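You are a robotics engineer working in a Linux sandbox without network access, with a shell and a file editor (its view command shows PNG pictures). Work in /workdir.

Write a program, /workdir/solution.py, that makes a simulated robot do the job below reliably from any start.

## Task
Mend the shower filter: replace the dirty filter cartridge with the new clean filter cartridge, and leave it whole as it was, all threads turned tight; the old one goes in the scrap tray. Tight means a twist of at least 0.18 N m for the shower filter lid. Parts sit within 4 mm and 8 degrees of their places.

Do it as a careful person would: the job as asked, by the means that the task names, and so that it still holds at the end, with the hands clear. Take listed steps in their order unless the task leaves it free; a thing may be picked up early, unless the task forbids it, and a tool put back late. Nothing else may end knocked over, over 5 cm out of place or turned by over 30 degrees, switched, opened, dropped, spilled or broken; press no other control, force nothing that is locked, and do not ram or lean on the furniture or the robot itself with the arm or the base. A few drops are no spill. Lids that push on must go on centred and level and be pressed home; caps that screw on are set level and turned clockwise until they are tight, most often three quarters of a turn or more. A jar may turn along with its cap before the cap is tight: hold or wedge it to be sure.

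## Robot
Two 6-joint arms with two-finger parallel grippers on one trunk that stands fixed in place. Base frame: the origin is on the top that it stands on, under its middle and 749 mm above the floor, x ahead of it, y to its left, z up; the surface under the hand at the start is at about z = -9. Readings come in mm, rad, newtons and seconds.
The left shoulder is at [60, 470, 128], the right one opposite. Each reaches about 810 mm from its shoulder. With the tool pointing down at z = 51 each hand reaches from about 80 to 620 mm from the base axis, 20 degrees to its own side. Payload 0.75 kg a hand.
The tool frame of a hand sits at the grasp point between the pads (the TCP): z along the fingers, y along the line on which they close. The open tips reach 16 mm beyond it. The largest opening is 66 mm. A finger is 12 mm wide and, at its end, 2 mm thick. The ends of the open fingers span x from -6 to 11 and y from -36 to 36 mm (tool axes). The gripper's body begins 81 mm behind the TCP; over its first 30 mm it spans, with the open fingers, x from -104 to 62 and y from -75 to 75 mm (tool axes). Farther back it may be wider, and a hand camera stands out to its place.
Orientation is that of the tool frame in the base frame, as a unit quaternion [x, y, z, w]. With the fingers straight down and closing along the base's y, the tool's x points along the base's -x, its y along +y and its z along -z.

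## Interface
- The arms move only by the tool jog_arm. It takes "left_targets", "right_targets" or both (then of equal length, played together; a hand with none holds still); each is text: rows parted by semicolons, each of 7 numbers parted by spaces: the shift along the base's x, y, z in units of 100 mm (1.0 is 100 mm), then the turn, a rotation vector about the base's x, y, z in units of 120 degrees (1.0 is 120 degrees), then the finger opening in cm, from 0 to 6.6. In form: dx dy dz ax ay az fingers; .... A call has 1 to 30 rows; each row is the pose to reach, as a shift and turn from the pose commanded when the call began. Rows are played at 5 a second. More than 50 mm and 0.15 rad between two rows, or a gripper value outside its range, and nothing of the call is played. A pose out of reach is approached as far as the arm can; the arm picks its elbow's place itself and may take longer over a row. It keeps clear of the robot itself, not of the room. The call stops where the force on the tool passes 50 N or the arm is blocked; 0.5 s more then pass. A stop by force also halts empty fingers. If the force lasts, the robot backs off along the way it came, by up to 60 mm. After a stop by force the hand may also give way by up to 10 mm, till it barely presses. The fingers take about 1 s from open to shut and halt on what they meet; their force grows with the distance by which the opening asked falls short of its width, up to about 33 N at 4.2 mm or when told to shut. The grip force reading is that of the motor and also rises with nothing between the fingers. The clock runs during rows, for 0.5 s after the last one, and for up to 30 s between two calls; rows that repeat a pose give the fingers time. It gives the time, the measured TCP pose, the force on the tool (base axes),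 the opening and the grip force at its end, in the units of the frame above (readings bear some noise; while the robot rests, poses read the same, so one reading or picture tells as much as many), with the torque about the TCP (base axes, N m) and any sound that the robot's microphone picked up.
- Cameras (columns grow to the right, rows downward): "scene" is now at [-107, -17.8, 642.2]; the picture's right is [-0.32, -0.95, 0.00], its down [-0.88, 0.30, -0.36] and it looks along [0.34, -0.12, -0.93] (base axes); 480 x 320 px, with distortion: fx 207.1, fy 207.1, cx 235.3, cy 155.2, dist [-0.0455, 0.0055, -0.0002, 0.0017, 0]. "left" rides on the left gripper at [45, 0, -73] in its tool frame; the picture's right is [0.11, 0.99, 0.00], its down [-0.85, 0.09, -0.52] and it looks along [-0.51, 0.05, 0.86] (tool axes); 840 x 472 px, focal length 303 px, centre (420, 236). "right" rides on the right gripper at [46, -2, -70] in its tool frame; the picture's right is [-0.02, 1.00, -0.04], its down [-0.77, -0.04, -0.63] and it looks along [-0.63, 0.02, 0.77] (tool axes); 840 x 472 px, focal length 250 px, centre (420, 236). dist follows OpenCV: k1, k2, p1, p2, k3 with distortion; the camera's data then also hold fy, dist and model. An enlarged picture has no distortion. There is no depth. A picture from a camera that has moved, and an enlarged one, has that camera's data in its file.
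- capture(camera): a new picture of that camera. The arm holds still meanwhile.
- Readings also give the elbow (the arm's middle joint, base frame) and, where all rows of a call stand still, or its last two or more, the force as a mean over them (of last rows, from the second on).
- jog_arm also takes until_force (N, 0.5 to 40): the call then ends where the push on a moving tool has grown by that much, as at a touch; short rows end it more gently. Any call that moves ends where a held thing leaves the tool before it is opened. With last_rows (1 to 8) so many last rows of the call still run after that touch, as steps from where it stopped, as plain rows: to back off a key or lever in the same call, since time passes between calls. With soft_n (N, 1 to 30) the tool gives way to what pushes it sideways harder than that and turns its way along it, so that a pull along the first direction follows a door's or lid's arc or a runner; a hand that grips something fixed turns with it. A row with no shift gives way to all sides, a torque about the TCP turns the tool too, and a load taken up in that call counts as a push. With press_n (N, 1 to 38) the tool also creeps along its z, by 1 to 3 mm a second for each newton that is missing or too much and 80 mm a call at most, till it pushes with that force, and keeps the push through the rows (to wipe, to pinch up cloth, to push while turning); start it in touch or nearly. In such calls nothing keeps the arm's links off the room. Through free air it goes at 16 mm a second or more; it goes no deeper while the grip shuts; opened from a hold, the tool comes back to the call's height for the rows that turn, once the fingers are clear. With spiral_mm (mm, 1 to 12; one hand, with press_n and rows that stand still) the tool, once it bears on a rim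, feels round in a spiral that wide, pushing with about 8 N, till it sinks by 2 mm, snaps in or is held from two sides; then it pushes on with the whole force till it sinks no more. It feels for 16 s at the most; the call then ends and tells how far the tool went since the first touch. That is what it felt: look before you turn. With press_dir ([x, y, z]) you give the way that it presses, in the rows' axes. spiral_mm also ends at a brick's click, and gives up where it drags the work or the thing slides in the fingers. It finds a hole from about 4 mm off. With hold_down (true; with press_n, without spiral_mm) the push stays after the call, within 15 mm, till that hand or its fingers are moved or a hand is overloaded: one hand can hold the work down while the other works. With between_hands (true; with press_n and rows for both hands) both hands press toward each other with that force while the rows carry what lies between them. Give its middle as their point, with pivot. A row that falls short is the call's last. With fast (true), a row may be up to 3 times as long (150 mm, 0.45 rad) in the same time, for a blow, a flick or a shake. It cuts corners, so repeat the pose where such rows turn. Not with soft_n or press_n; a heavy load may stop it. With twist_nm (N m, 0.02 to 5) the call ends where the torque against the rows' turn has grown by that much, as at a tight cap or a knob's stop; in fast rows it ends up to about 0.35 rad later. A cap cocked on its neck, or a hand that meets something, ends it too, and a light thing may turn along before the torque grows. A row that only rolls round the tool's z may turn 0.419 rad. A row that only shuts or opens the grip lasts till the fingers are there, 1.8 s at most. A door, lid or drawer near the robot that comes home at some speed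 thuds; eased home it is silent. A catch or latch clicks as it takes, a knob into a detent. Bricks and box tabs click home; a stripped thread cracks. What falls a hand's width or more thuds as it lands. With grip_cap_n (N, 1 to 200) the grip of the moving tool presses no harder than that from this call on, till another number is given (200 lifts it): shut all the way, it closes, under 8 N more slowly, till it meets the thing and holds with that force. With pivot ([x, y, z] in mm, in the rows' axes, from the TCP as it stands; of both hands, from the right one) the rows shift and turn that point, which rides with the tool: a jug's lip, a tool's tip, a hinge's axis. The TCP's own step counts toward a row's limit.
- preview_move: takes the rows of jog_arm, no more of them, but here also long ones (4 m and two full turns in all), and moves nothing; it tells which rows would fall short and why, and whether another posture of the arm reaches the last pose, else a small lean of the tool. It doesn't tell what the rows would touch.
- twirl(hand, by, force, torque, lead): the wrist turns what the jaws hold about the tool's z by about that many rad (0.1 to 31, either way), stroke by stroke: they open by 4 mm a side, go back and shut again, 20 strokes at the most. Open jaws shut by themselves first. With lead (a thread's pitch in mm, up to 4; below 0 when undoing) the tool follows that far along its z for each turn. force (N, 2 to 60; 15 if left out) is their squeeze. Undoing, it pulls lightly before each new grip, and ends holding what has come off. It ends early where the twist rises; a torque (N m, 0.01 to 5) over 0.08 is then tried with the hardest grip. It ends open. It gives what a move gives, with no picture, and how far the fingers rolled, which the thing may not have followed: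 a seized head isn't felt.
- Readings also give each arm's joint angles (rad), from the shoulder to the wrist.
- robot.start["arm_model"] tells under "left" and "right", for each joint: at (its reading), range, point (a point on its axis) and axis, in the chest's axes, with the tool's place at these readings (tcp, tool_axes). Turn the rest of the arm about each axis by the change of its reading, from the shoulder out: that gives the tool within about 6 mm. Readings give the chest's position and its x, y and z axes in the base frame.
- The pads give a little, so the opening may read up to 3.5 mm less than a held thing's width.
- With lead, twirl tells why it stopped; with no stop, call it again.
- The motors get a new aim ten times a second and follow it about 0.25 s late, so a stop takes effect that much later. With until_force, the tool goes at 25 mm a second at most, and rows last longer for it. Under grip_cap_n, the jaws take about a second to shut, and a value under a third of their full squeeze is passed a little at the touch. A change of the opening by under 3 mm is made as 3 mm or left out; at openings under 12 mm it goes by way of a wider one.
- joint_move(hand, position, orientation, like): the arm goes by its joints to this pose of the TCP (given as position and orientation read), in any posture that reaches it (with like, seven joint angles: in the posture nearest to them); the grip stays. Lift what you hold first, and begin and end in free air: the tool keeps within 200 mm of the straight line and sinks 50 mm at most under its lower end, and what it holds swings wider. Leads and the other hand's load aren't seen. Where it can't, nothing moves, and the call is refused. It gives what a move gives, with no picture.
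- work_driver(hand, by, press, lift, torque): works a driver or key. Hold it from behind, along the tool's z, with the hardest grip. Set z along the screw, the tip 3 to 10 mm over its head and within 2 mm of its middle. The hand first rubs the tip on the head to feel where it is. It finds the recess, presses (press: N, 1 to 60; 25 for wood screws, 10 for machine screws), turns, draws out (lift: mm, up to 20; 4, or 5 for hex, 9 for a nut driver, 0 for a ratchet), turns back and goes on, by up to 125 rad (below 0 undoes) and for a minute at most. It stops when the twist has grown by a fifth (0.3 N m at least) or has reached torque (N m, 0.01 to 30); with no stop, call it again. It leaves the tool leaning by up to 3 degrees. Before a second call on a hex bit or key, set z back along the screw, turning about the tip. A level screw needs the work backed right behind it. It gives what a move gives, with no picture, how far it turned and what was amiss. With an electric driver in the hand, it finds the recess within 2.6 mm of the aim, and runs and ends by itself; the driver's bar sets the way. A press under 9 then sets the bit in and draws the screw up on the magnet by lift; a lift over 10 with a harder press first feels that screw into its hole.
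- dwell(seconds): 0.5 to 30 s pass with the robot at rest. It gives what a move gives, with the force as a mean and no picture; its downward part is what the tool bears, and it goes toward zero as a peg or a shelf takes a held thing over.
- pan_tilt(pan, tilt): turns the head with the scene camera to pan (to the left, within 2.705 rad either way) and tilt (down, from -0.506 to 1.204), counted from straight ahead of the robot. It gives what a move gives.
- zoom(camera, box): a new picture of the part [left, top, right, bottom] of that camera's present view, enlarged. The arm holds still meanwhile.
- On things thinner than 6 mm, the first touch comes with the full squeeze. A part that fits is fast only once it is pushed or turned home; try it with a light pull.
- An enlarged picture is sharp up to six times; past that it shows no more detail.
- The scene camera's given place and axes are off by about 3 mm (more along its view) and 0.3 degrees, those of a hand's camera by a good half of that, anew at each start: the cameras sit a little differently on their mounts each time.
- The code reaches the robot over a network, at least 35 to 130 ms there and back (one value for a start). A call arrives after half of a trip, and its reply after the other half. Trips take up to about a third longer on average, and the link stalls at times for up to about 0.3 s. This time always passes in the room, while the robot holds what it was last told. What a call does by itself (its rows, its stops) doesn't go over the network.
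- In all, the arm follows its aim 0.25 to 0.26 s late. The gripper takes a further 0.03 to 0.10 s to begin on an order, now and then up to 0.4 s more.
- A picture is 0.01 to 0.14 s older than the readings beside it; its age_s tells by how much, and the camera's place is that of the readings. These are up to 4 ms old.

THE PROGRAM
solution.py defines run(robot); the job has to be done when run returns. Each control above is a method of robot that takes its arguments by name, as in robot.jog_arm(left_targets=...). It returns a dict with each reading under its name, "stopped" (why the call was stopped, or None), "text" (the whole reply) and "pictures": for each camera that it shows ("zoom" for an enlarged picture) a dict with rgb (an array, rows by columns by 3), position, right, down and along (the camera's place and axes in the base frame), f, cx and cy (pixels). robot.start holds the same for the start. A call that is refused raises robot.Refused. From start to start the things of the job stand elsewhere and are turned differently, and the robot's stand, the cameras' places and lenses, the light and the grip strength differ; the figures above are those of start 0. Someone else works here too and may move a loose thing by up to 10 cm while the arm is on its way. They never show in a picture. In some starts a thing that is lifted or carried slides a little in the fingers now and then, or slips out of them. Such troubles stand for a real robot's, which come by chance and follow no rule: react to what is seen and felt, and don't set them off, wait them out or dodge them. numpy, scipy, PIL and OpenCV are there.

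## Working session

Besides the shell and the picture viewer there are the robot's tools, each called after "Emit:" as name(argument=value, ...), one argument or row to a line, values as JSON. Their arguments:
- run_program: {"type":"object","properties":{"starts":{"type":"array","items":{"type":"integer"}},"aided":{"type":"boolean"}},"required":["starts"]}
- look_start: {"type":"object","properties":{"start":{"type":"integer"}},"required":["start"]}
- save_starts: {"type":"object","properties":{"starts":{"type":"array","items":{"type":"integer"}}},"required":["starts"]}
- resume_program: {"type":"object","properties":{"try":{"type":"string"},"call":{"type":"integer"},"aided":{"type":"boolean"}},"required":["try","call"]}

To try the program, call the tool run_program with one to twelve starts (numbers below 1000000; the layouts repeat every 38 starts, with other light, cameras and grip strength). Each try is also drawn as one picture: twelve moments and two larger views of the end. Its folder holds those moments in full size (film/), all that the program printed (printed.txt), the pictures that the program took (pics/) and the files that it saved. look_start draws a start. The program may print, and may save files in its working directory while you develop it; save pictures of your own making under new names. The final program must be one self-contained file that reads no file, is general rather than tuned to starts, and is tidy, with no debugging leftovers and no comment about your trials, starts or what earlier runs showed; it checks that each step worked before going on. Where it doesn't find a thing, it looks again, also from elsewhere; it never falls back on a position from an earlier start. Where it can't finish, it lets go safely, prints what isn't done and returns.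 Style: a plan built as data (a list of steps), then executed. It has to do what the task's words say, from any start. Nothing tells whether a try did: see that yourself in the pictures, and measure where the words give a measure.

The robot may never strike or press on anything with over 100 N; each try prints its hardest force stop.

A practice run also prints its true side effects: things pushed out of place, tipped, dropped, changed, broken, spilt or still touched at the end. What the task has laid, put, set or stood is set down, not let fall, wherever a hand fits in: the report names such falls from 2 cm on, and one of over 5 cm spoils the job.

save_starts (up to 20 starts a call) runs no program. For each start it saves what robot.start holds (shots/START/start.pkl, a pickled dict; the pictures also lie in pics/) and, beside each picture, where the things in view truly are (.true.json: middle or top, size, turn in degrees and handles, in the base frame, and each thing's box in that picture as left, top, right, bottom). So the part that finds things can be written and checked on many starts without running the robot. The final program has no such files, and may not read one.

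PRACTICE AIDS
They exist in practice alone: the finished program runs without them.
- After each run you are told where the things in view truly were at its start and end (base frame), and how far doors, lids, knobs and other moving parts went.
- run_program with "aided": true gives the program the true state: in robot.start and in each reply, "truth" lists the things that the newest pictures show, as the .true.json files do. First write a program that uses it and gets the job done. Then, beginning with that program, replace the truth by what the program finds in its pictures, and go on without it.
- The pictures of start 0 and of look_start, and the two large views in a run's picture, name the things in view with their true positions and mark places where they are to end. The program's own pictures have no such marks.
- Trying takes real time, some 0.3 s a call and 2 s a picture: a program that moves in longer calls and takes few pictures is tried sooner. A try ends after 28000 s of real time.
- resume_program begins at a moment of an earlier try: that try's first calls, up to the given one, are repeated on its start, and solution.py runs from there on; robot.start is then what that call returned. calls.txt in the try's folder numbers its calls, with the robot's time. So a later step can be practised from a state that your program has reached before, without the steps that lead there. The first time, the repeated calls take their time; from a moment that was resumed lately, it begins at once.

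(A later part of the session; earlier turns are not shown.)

```bash
cd /workdir && ls src dev && wc -l src/*.py && cat src/a_kin.py src/b_parts.py
```

```text
dev:
base.py
carve.py
ctl.py
ctl2.py
ctl3.py
ctl4.py
exp1.py
exp2.py
exp3.py
exp4.py
exp5.py
exp6.py
exp7.py
exp8.py
fitk.py
fitk2.py
kin.py
leaf.py
lib.py
m0.png
m12.png
m24.png
m36.png
maps.pkl
mk.sh
mont.py
nk.py
pl1.py
spy.py
survey.pkl
sv0.py
sv1.py
sv2.py
t1.py
t2.py
t_008_zoom.png
t_048_right.png
t_091_left.png
t_143_left.png
tab.py
tex1.py
v.png

src:
a_kin.py
b_parts.py
c_view.py
d_calib.py
e_arm.py
f_scene.py
g_plan.py
h_job.py
  223 src/a_kin.py
  117 src/b_parts.py
  148 src/c_view.py
  114 src/d_calib.py
  189 src/e_arm.py
  307 src/f_scene.py
  212 src/g_plan.py
  359 src/h_job.py
 1669 total
import functools
import itertools
import math
from dataclasses import dataclass, replace

import cv2
import numpy as np
from scipy.spatial.transform import Rotation

UP = np.array([0.0, 0.0, 1.0])
ORIGIN = np.zeros(3)
SIDES = ("left", "right")
OTHER = {"left": "right", "right": "left"}


class Trouble(Exception):
    """Something did not work out."""


# ---------------------------------------------------------------- geometry

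def unit(v):
    return v / (np.linalg.norm(v, axis=-1, keepdims=True) + 1e-12)


def length(v):
    return float(np.linalg.norm(v))


def wrap(angle):
    return (angle + math.pi) % (2 * math.pi) - math.pi


def heading(angle):
    return np.array([math.cos(angle), math.sin(angle), 0.0])


def turn(vector):
    return Rotation.from_rotvec(vector).as_matrix()


def turn_vector(matrix):
    return Rotation.from_matrix(matrix).as_rotvec()


def degrees_between(a, b):
    return math.degrees(math.atan2(length(np.cross(a, b)), a @ b))


def turn_onto(a, b):
    """The smallest rotation that takes direction a to direction b."""
    return turn(unit(np.cross(a, b)) * math.radians(degrees_between(a, b)))


def across(axis):
    """Two unit vectors square to the axis and to each other."""
    first = unit(np.cross(axis, np.eye(3)[np.argmin(np.abs(axis))]))
    return first, np.cross(axis, first)


def about(index, angle):
    c, s = math.cos(angle), math.sin(angle)
    i, j = (index + 1) % 3, (index + 2) % 3
    matrix = np.eye(3)
    matrix[i, i], matrix[j, j], matrix[i, j], matrix[j, i] = c, c, -s, s
    return matrix


def lattice(xs, ys):
    """Points of the plane z = 0, xs by ys by 3."""
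    return np.stack(np.meshgrid(xs, ys, [0.0], indexing="ij"), -1)[:, :, 0]


@dataclass(frozen=True, eq=False)
class Pose:
    p: np.ndarray
    R: np.ndarray

    def __matmul__(self, other):
        return Pose(self.p + self.R @ other.p, self.R @ other.R)

    def inverse(self):
        return Pose(-self.p @ self.R, self.R.T)

    def apply(self, points):
        return self.p + points @ self.R.T

    def shifted(self, by):
        return Pose(self.p + by, self.R)

    def backed(self, distance):
        return self.shifted(-distance * self.R[:, 2])

    def turned(self, matrix, pivot):
        return Pose(pivot + matrix @ (self.p - pivot), matrix @ self.R)

    def toward(self, other, share):
        spin = turn_vector(other.R @ self.R.T)
        return Pose(self.p + share * (other.p - self.p), turn(share * spin) @ self.R)

    def gap(self, other):
        """Distance (mm) and angle (rad) to another pose."""
        return length(other.p - self.p), length(turn_vector(other.R @ self.R.T))


@functools.cache
def unit_skin(counts, is_round):
    """Points on the surface of the unit box or cylinder."""
    points = np.array(list(itertools.product(*(np.linspace(-1, 1, n) for n in counts))))
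    points = points[np.abs(points).max(1) == 1]
    if is_round:
        points[:, :2] /= np.maximum(1, np.linalg.norm(points[:, :2], axis=1, keepdims=True))
    return points


@dataclass(frozen=True, eq=False)
class Solid:
    """A box, or a cylinder along its z."""
    pose: Pose
    half: np.ndarray
    is_round: bool = False

    @staticmethod
    def box(frame, *spans):
        low, high = np.array(spans, float).T
        return Solid(Pose(frame.apply((low + high) / 2), frame.R), np.abs(high - low) / 2)

    @staticmethod
    def rod(start, end, radius):
        start, end = np.asarray(start, float), np.asarray(end, float)
        axis = unit(end - start)
        pose = Pose((start + end) / 2, np.column_stack([*across(axis), axis]))
        return Solid(pose, np.array([radius, radius, length(end - start) / 2]), True)

    def moved(self, pose):
        return replace(self, pose=pose @ self.pose)

    def skin(self):
        return self.pose.apply(unit_skin(tuple(2 + int(h / 9) for h in self.half), self.is_round) * self.half)

    def distance(self, points):
        local = np.abs((points - self.pose.p) @ self.pose.R)
        if self.is_round:
            local[..., 0], local[..., 1] = np.hypot(local[..., 0], local[..., 1]), 0
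        beyond = local - self.half
        return np.linalg.norm(np.maximum(beyond, 0), axis=-1) + np.minimum(beyond.max(-1), 0)

    def hides(self, points):
        """Which of the points it hides from the origin."""
        eye, rays = -self.pose.p @ self.pose.R, points @ self.pose.R + 1e-9
        first, second = (-self.half - eye) / rays, (self.half - eye) / rays
        enter = np.maximum(np.minimum(first, second).max(-1), 0)
        leave = np.minimum(np.maximum(first, second).min(-1), 1)
        if not self.is_round:
            return enter < leave
        flat = rays[..., :2]
        nearest = np.clip(-flat @ eye[:2] / (flat ** 2).sum(-1), enter, leave)
        return (enter < leave) & (np.linalg.norm(eye[:2] + nearest[..., None] * flat, axis=-1) < self.half[0])


# -------------------------------------------------------------- kinematics

SHOULDER = {"left": np.array([60.0, 470.0, 128.0]), "right": np.array([60.0, -470.0, 128.0])}
LINKS = np.array([[0, 0, 0], [0, 0, 0], [59.55, 0, 300], [200, 0, 0], [100, 0, 0], [0, 0, 0]])
JOINT_AXES = (2, 1, 1, 0, 1, 0)
JOINT_ZERO = np.array([0, 0, math.pi / 2, 0, 0, 0])
JOINT_LOW = np.array([-2.9, -1.7, 0.35, -2.9, -1.72, -2.9])
JOINT_HIGH = np.array([2.9, 1.14, 2.95, 2.9, 2.12, 2.9])
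UPPER_ARM, FOREARM, HAND = length(LINKS[2]), 300.0, 199.75
WRIST_TO_TOOL = np.array([[0.0, 0, 1], [0, 1, 0], [-1, 0, 0]])


def tool_axes(azimuth, pitch):
    """Fingers along the azimuth (rad), pitched down (degrees), closing on a level line."""
    return about(2, azimuth) @ about(1, math.radians(pitch)) @ WRIST_TO_TOOL


def bearing(side, point):
    return math.atan2(point[1] - SHOULDER[side][1], point[0] - SHOULDER[side][0])


def link_frames(side, joints):
    """The frames of the six links and, last, of the tool."""
    frames, frame = [], Pose(SHOULDER[side], np.eye(3))
    for link, axis, angle in zip(LINKS, JOINT_AXES, joints - JOINT_ZERO):
        frame = frame @ Pose(link, about(axis, angle))
        frames.append(frame)
    return frames + [frame @ Pose(np.array([HAND, 0, 0]), WRIST_TO_TOOL)]


def forward(side, joints):
    return link_frames(side, joints)[-1]


def jacobian(side, joints):
    """How the tool shifts and turns with each joint."""
    frames = link_frames(side, joints)
    axes = np.array([frame.R[:, i] for frame, i in zip(frames, JOINT_AXES)])
    return np.c_[np.cross(axes, frames[6].p - np.array([frame.p for frame in frames[:6]])), axes].T


def inverse(side, pose, near=None):
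    """Elbow-up joint angles for a tool pose, with the wrist nearest to `near`; None if out of reach."""
    wrist = pose.p - HAND * pose.R[:, 2] - SHOULDER[side]
    span = length(wrist)
    if not 120 < span < UPPER_ARM + FOREARM - 4:
        return None
    waist = math.atan2(wrist[1], wrist[0])
    rise = math.asin(wrist[2] / span)
    upper = rise + math.acos((UPPER_ARM ** 2 + span ** 2 - FOREARM ** 2) / (2 * UPPER_ARM * span))
    dip = math.acos((FOREARM ** 2 + span ** 2 - UPPER_ARM ** 2) / (2 * FOREARM * span)) - rise
    shoulder = math.atan2(LINKS[2, 2], LINKS[2, 0]) - upper
    rest = (about(2, waist) @ about(1, dip)).T @ pose.R @ WRIST_TO_TOOL.T
    wanted = 0.0 if near is None else near[3]
    roll = math.atan2(rest[1, 0], -rest[2, 0]) if rest[0, 0] < 0.99999 else wanted
    if abs(wrap(roll - wanted)) > math.pi / 2:
        roll = wrap(roll + math.pi)
    rest = about(0, roll).T @ rest
    joints = np.array([waist, shoulder, dip - shoulder + math.pi / 2, roll,
                       math.atan2(-rest[2, 0], rest[0, 0]), math.atan2(-rest[1, 2], rest[1, 1])])
    return joints if np.all(joints > JOINT_LOW) and np.all(joints < JOINT_HIGH) else None


# --------------------------------------------------------------- the parts
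# Proportions in mm at scale 1; the scale itself is measured at run time.

CARTRIDGE_R, CARTRIDGE_H, CAP_H = 18.5, 95.0, 4.8
HOUSING_R, HOUSING_H, WALL_R, FLOOR_H = 28.0, 78.0, 26.8, 14.0
COLLAR_LOW, LID_SEAT, NECK_R, BORE_R = 62.2, 66.4, 24.4, 22.4
LID_R, LID_H, NIPPLE_R, NIPPLE_H = 28.5, 70.0, 10.0, 13.0


@dataclass(frozen=True)
class Shape:
    """A round part, described by the edges that it shows."""
    profile: tuple      # (height, radius) of what is opaque
    circles: tuple      # (radius, height)
    walls: tuple        # (radius, from, to)
    loose_above: float = math.inf   # what lies above this height may stand a little higher

    @property
    def height(self):
        return self.profile[-1][0]

    @property
    def radius(self):
        return max(r for _, r in self.profile)

    def topped(self, other, z, join):
        """This shape up to the height `join`, and from there on another one that stands at height z."""
        return Shape(tuple((h, r) for h, r in self.profile if h <= join) + ((join, other.profile[0][1]),)
                     + tuple((h + z, r) for h, r in other.profile[1:]),
                     tuple((r, h) for r, h in self.circles if h <= join)
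                     + tuple((r, h + z) for r, h in other.circles if h + z > join + 1),
                     self.walls + tuple((r, max(a + z, join + 1), b + z) for r, a, b in other.walls),
                     join + 1)


CARTRIDGE = Shape(
    ((0, CARTRIDGE_R), (CARTRIDGE_H, CARTRIDGE_R)),
    ((CARTRIDGE_R, 0.4), (CARTRIDGE_R, CAP_H), (CARTRIDGE_R, CARTRIDGE_H - CAP_H),
     (CARTRIDGE_R, CARTRIDGE_H - 0.4), (9.0, CARTRIDGE_H), (9.0, 0.0)),
    ((18.1, CAP_H, CARTRIDGE_H - CAP_H),))
LID = Shape(
    ((0, LID_R), (47.0, LID_R), (52.0, 26.8), (LID_H - NIPPLE_H, NIPPLE_R), (LID_H, NIPPLE_R)),
    ((LID_R, 0.4), (LID_R, 47.0), (26.8, 52.0), (9.6, LID_H), (6.0, LID_H)),
    ((LID_R, 1.0, 47.0), (NIPPLE_R, LID_H - NIPPLE_H, LID_H)))
EMPTY_HOUSING = Shape(
    ((0, HOUSING_R), (FLOOR_H, HOUSING_R), (FLOOR_H, 0), (COLLAR_LOW, 0), (COLLAR_LOW, HOUSING_R),
     (LID_SEAT, HOUSING_R), (LID_SEAT, NECK_R), (HOUSING_H, NECK_R)),
    ((HOUSING_R, 0.5), (HOUSING_R, FLOOR_H - 0.4), (HOUSING_R, COLLAR_LOW), (HOUSING_R, LID_SEAT - 0.3),
     (NECK_R, HOUSING_H), (BORE_R, HOUSING_H)),
    ((HOUSING_R, 1.0, FLOOR_H),))
FULL_HOUSING = Shape(
    tuple((h, max(r, CARTRIDGE_R)) for h, r in EMPTY_HOUSING.profile),
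    EMPTY_HOUSING.circles + ((CARTRIDGE_R, FLOOR_H + 0.2),),
    EMPTY_HOUSING.walls + ((18.1, FLOOR_H + CAP_H, COLLAR_LOW),))
OPEN_FILTER = FULL_HOUSING.topped(CARTRIDGE, FLOOR_H, HOUSING_H)
CLOSED_FILTER = FULL_HOUSING.topped(LID, LID_SEAT, LID_SEAT)


@dataclass(frozen=True, eq=False)
class Body:
    """A shape at a place: the middle of its foot, and its axis."""
    shape: Shape
    foot: np.ndarray
    axis: np.ndarray
    scale: float
    play: float = 0.0   # how far its loose upper part stands high

    def at(self, height):
        return self.foot + self.axis * height * self.scale

    @property
    def middle(self):
        return self.at(self.shape.height / 2)

    @property
    def top(self):
        return self.at(self.shape.height) + self.play * self.axis

    @property
    def radius(self):
        return self.shape.radius * self.scale

    def moved(self, pose):
        return replace(self, foot=pose.apply(self.foot), axis=pose.R @ self.axis)

    def solids(self):
        def level(height):
            return self.at(height) + self.play * (height > self.shape.loose_above) * self.axis
        return [Solid.rod(level(low), level(high), self.scale * (r + s) / 2)
                for (low, r), (high, s) in itertools.pairwise(self.shape.profile) if high > low and r > 0]

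    def outline(self, eye, spacing=2.0):
        """Points on the edges that show from the eye, their directions, and which of them are loose."""
        shape = self.shape
        frame = np.array([*across(self.axis), self.axis])
        eye = frame @ (eye - self.foot) / self.scale
        points, tangents = [], []
        for r, z in shape.circles:
            a = np.linspace(0, 2 * math.pi, int(2 * math.pi * max(r, 12) / spacing), endpoint=False)
            points.append(np.c_[r * np.cos(a), r * np.sin(a), np.full(len(a), z)])
            tangents.append(np.c_[-np.sin(a), np.cos(a), np.zeros(len(a))])
        for (r, low, high), sign in itertools.product(shape.walls, (-1, 1)):
            if length(eye[:2]) > 1.1 * r:
                a = math.atan2(eye[1], eye[0]) + sign * math.acos(r / length(eye[:2]))
                foreshortened = length(eye[:2]) / length(eye - UP * low)
                z = np.arange(low + 1, high, spacing / foreshortened)
                points.append(r * heading(a) + np.outer(z, UP))
                tangents.append(np.tile(UP, (len(z), 1)))
        points, tangents = np.vstack(points), np.vstack(tangents)
        sight = points[:, None] + unit(eye - points)[:, None] * np.geomspace(0.25, 140, 50)[:, None]
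        solid = np.interp(sight[..., 2], *zip(*shape.profile), left=0, right=0)
        shows = ~(np.hypot(sight[..., 0], sight[..., 1]) < solid - 0.7).any(1)
        loose = points[shows, 2] > shape.loose_above
        placed = self.foot + self.scale * points[shows] @ frame + np.outer(loose * self.play, self.axis)
        return placed, tangents[shows] @ frame, loose
```

```bash
cd /workdir && cat src/c_view.py src/d_calib.py
```

```text
# ------------------------------------------------------------------ vision

def sample(image, pixels):
    """The image at pixel positions (rows by columns by 2); zero outside it."""
    return cv2.remap(image, np.clip(pixels, -9, 9999).astype(np.float32), None, cv2.INTER_LINEAR)


@dataclass
class Fit:
    """A body fitted to a picture, in the camera's frame."""
    body: Body
    weight: np.ndarray  # whitens an error in (middle, axis)
    quality: float      # share of its outline that lies on edges
    play_sd: float


class View:
    """An undistorted picture. Points and bodies are given in its camera's frame."""

    def __init__(self, picture, camera, joints=None):
        self.rgb = picture["rgb"].astype(np.float32)
        self.f = picture["f"]
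        self.centre = np.array([picture["cx"], picture["cy"]])
        self.size = np.array(self.rgb.shape[1::-1])
        self.camera, self.joints = camera, joints
        self.read_pose = Pose(np.array(picture["position"], float), Rotation.from_matrix(
            np.column_stack([picture[k] for k in ("right", "down", "along")])).as_matrix())
        smooth = cv2.GaussianBlur(self.rgb, (0, 0), 1.0)
        self.dx = cv2.Sobel(smooth, -1, 1, 0, scale=0.125)
        self.dy = cv2.Sobel(smooth, -1, 0, 1, scale=0.125)
        self.grain = 1.0 + 2.5 * float(np.median(np.sqrt((self.dx ** 2 + self.dy ** 2).sum(2))))
        self.to_camera = None   # takes the base frame to the camera's
        self.blockers = []      # solids that may hide what is looked for

    def pixels(self, points):
        return self.centre + self.f * points[..., :2] / np.maximum(points[..., 2:], 1.0)

    def rays(self, pixels):
        flat = (np.asarray(pixels, float) - self.centre) / self.f
        return np.concatenate([flat, np.ones_like(flat[..., :1])], -1)

    def shows(self, points):
        """Which points lie in the picture with nothing in front of them."""
        pixels = self.pixels(points)
        shown = (points[..., 2] > 10) & (pixels > 2).all(-1) & (pixels < self.size - 3).all(-1)
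        for solid in self.blockers:
            shown &= ~solid.hides(points)
        return shown

    def trace(self, points, tangents):
        """Pixel positions and normals of edge points."""
        pixels = self.pixels(points)
        along = unit(self.pixels(points + 0.1 * tangents) - pixels)
        return pixels, along[..., ::-1] * [1, -1]

    def edge_field(self, blur):
        """Edge directions as doubled angles, of length near 1 on any clear edge."""
        xx, yy, xy = (self.dx ** 2).sum(2), (self.dy ** 2).sum(2), (self.dx * self.dy).sum(2)
        energy = xx + yy
        norm = 0.5 * (energy + cv2.GaussianBlur(energy, (0, 0), 2.0)) + self.grain ** 2
        return cv2.GaussianBlur(np.dstack([xx - yy, 2 * xy]) / norm[..., None], (0, 0), blur)

    @staticmethod
    def agreement(edges, pixels, normals):
        """How well each row of outline pixels lies along the edge field."""
        doubled = np.stack([normals[..., 0] ** 2 - normals[..., 1] ** 2,
                            2 * normals[..., 0] * normals[..., 1]], -1)
        return (sample(edges, pixels) * doubled).sum(-1).mean(-1)

    def scan(self, edges, bodies, shifts):
        """Of the bodies, each tried at all the shifts, the one that suits the edge field best, and its score."""
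        best = (-math.inf, None)
        for body in bodies:
            points, tangents, _ = body.outline(ORIGIN, 4.0)
            scores = self.agreement(edges, self.pixels(points + shifts[:, None]), self.trace(points, tangents)[1])
            if scores.max() > best[0]:
                best = float(scores.max()), replace(body, foot=body.foot + shifts[scores.argmax()])
        return best

    def search(self, body, reach):
        """The best fit of the body within `reach` mm of where it is given; None if it is out of sight."""
        per_mm = self.f / max(body.middle[2], 30)
        step = max(1.0, 0.5 * per_mm, reach * per_mm / 35)
        edges = self.edge_field(max(1.0, 0.8 * step))
        line = np.arange(-reach * per_mm, reach * per_mm + step, step)
        shifts = lattice(line, line).reshape(-1, 3)[:, :2]
        shifts = shifts[np.hypot(*shifts.T) <= reach * per_mm + step]
        sight, doubt, starts = unit(body.middle), min(0.08, 0.6 * reach / length(body.middle)), []
        fars = np.linspace(-doubt, doubt, 1 + 2 * round(doubt / 0.03)) * (doubt > 0.015)
        for far, roll in itertools.product(fars, (0, -0.06, 0.06) if doubt > 0.05 else (0,)):
            tried = body.moved(Pose(far * body.middle, turn(roll * sight)))
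            points, tangents, _ = tried.outline(ORIGIN, 3.0)
            shown = self.shows(points) | (reach > 20)
            if shown.sum() >= 20:
                pixels, normals = self.trace(points[shown], tangents[shown])
                scores = self.agreement(edges, pixels + shifts[:, None], normals)
                aim = unit(self.rays(self.pixels(tried.middle) + shifts[scores.argmax()]))
                starts.append((scores.max(), tried.moved(Pose(ORIGIN, turn_onto(sight, aim)))))
        fits = [self.fit(start) for _, start in sorted(starts, key=lambda start: -start[0])[:5]]
        return max(filter(None, fits), key=lambda fit: fit.quality, default=None)

    def nearest_edges(self, pixels, normals, reach):
        """For each outline pixel: the offset to the edge along its normal, and that edge's clarity."""
        offsets = np.arange(-math.ceil(2 * reach) - 2, math.ceil(2 * reach) + 3) * 0.5
        probes = pixels[:, None] + normals[:, None] * offsets[:, None]
        dx, dy = sample(self.dx, probes), sample(self.dy, probes)
        nx, ny = normals[:, None, :1], normals[:, None, 1:]
        slope = np.linalg.norm(dx * nx + dy * ny, axis=2)
        askew = np.linalg.norm(dx * ny - dy * nx, axis=2)[:, 1:-1]
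        before, here, after = slope[:, :-2], slope[:, 1:-1], slope[:, 2:]
        peak = (here >= before) & (here > after) & (here > 1.5 * askew)
        merit = peak * here / (here + 3 * self.grain) * np.exp(-(offsets[1:-1] / reach) ** 2)
        pick = np.arange(len(pixels)), merit.argmax(1)
        bend = np.minimum(before[pick] - 2 * here[pick] + after[pick], -1e-6)
        found = offsets[1:-1][pick[1]] + 0.25 * np.clip((before[pick] - after[pick]) / bend, -1, 1)
        return found, peak[pick] * here[pick] ** 2 / (here[pick] ** 2 + self.grain ** 2)

    def fit(self, body, lean_sd=5.0):
        """Draw the body's outline onto the edges near it; None if too little of it is in sight."""
        first = body
        px = max(1.0, 0.3 * self.f / length(body.middle))
        prior = 1 / np.array([25, 25, 25, math.radians(lean_sd), math.radians(lean_sd), 1.5]) ** 2
        for reach in px * np.array([7, 7, 5, 4, 3, 2.5, 2, 2, 2]):
            points, tangents, loose = body.outline(ORIGIN)
            pixels, normals = self.trace(points, tangents)
            in_sight = self.shows(points)
            if in_sight.sum() < 40:
                return None
            miss, clarity = self.nearest_edges(pixels, normals, reach)
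            trust = in_sight * clarity / (1 + (miss / (0.4 * reach)) ** 2) / (1.5 * px) ** 2
            pull = np.c_[self.f * normals, -((pixels - self.centre) * normals).sum(1)] / points[:, 2:]
            leans = np.array(across(body.axis))
            jacobian = np.c_[pull, np.cross(points - body.middle, pull) @ np.cross(body.axis, leans).T,
                             loose * (pull @ body.axis)]
            information = jacobian.T @ (jacobian * trust[:, None])
            drift = np.r_[body.middle - first.middle, leans @ (body.axis - first.axis), body.play - first.play]
            step = np.linalg.solve(information + np.diag(prior), jacobian.T @ (trust * miss) - prior * drift)
            axis = unit(body.axis + step[3:5] @ leans)
            foot = body.middle + step[:3] - axis * body.scale * body.shape.height / 2
            body = replace(body, foot=foot, axis=axis, play=body.play + step[5])
        spread = np.linalg.inv(information + np.diag(prior * [1, 1, 1, 0, 0, 1] + [0, 0, 0, 9, 9, 0]))
        floor = np.diag([0.3, 0.3, 0.3, 0.007, 0.007]) ** 2
        floor[:3, :3] += np.outer(body.middle, body.middle) * 0.006 ** 2
        whiten = np.linalg.inv(np.linalg.cholesky(spread[:5, :5] + floor))
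        quality = (clarity * (np.abs(miss) < 1.2 * px))[in_sight].sum() / max(in_sight.sum(), 0.4 * len(points))
        return Fit(body, np.c_[whiten[:, :3], whiten[:, 3:] @ leans], float(quality), math.sqrt(spread[5, 5]))


# ------------------------------------------------------------- calibration

@dataclass
class Sighting:
    """A part seen standing upright, its foot `raised` above the table (at scale 1)."""
    camera: str
    joints: np.ndarray
    read_pose: Pose
    fit: Fit
    site: int
    raised: float


class Calibration:
    """One estimate, from all sightings, of the arms' and cameras' errors, the table's height,
    the parts' scale and the sites where parts stand or stood."""

    TABLE, SCALE = 0, 1
    MOUNT = {"scene": slice(2, 8), "left": slice(8, 14), "right": slice(14, 20)}
    OFFSETS = {"left": slice(20, 26), "right": slice(29, 35)}
    SHIFT = {"left": slice(26, 29), "right": slice(35, 38)}

    def __init__(self):
        arm = [*np.radians([1.2, 0.4, 0.4, 3.5, 2.5, 3.0]), 7, 7, 4]
        hand_camera = [0.9, 0.9, 1.6, 0.003, 0.003, 0.003]
        self.sd = np.array([6, 0.1, 2, 2, 3.5, 0.005, 0.005, 0.005] + 2 * hand_camera + 2 * arm)
        self.prior = np.r_[-5.0, 1.0, np.zeros(36)]
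        self.x = self.prior.copy()
        self.spread = np.diag(self.sd ** 2)
        self.sightings = []

    @property
    def table(self):
        return float(self.x[self.TABLE])

    @property
    def scale(self):
        return float(self.x[self.SCALE])

    def new_site(self, point):
        self.prior, self.x = np.r_[self.prior, point[:2]], np.r_[self.x, point[:2]]
        self.sd = np.r_[self.sd, 60, 60]
        self.spread = np.pad(self.spread, (0, 2)) + np.diag(np.r_[np.zeros(len(self.x) - 2), 3600, 3600])
        return len(self.x) - 2

    def standing(self, shape, site, raised=0.0):
        return Body(shape, np.r_[self.x[site:site + 2], self.table + raised * self.scale], UP, self.scale)

    def frames(self, side, joints):
        """Where an arm's links and its tool truly are at these joint readings."""
        shift = self.x[self.SHIFT[side]]
        return [frame.shifted(shift) for frame in link_frames(side, joints + self.x[self.OFFSETS[side]])]

    def solve(self, side, pose, near=None):
        """The joint readings at which the tool truly has this pose; None if it is out of reach."""
        joints = inverse(side, pose.shifted(-self.x[self.SHIFT[side]]), near)
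        return None if joints is None else joints - self.x[self.OFFSETS[side]]

    def camera_pose(self, seen):
        mount = self.x[self.MOUNT[seen.camera]]
        pose = seen.read_pose @ Pose(mount[:3], turn(mount[3:]))
        if seen.camera == "scene":
            return pose
        return self.frames(seen.camera, seen.joints)[-1] @ forward(seen.camera, seen.joints).inverse() @ pose

    def predict(self, seen, body):
        """A body's middle and axis in a camera's frame, and their slopes along the estimate."""
        camera = self.camera_pose(seen)
        middle, axis = (body.middle - camera.p) @ camera.R, body.axis @ camera.R
        slopes = np.zeros((6, len(self.x)))
        slopes[:, self.MOUNT[seen.camera]] = -np.block([
            [np.eye(3), np.cross(np.eye(3), middle).T], [np.zeros((3, 3)), np.cross(np.eye(3), axis).T]])
        if seen.camera != "scene":
            frames = self.frames(seen.camera, seen.joints)
            axes = np.array([f.R[:, i] for f, i in zip(frames, JOINT_AXES)])
            levers = body.middle - np.array([f.p for f in frames[:6]])
            slopes[:, self.OFFSETS[seen.camera]] = -np.c_[np.cross(axes, levers) @ camera.R,
                                                          np.cross(axes, body.axis) @ camera.R].T
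            slopes[:3, self.SHIFT[seen.camera]] = -camera.R.T
        return np.r_[middle, axis], slopes, camera

    def doubt(self, seen, body):
        """How far (mm) the body may appear from where it is expected in that camera."""
        slopes = self.predict(seen, body)[1][:3]
        return math.sqrt(np.linalg.eigvalsh(slopes @ self.spread @ slopes.T)[-1])

    def residual(self, sighting):
        found = sighting.fit.body
        body = self.standing(found.shape, sighting.site, sighting.raised)
        value, slopes, camera = self.predict(sighting, body)
        slopes[:3, [sighting.site, sighting.site + 1, self.TABLE]] = camera.R.T
        slopes[:3, self.SCALE] = camera.R[2] * (sighting.raised + found.shape.height / 2) - value[:3] / self.scale
        value[:3] *= found.scale / self.scale
        return sighting.fit.weight @ (value - np.r_[found.middle, found.axis]), sighting.fit.weight @ slopes

    def surprise(self, sighting):
        """How many standard deviations a new sighting lies from the estimate."""
        miss, slopes = self.residual(sighting)
        return math.sqrt(miss @ np.linalg.solve(np.eye(5) + slopes @ self.spread @ slopes.T, miss))

    def add(self, sighting):
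        self.sightings.append(sighting)
        for tolerance in (1e3, 12, 6, 3, 3, 3):
            information = np.diag(self.sd ** -2.0)
            gradient = (self.x - self.prior) / self.sd ** 2
            for seen in self.sightings:
                miss, slopes = self.residual(seen)
                trust = 1 / (1 + miss @ miss / tolerance ** 2)
                information += trust * slopes.T @ slopes
                gradient += trust * slopes.T @ miss
            self.spread = np.linalg.inv(information)
            self.x = self.x - self.spread @ gradient
```

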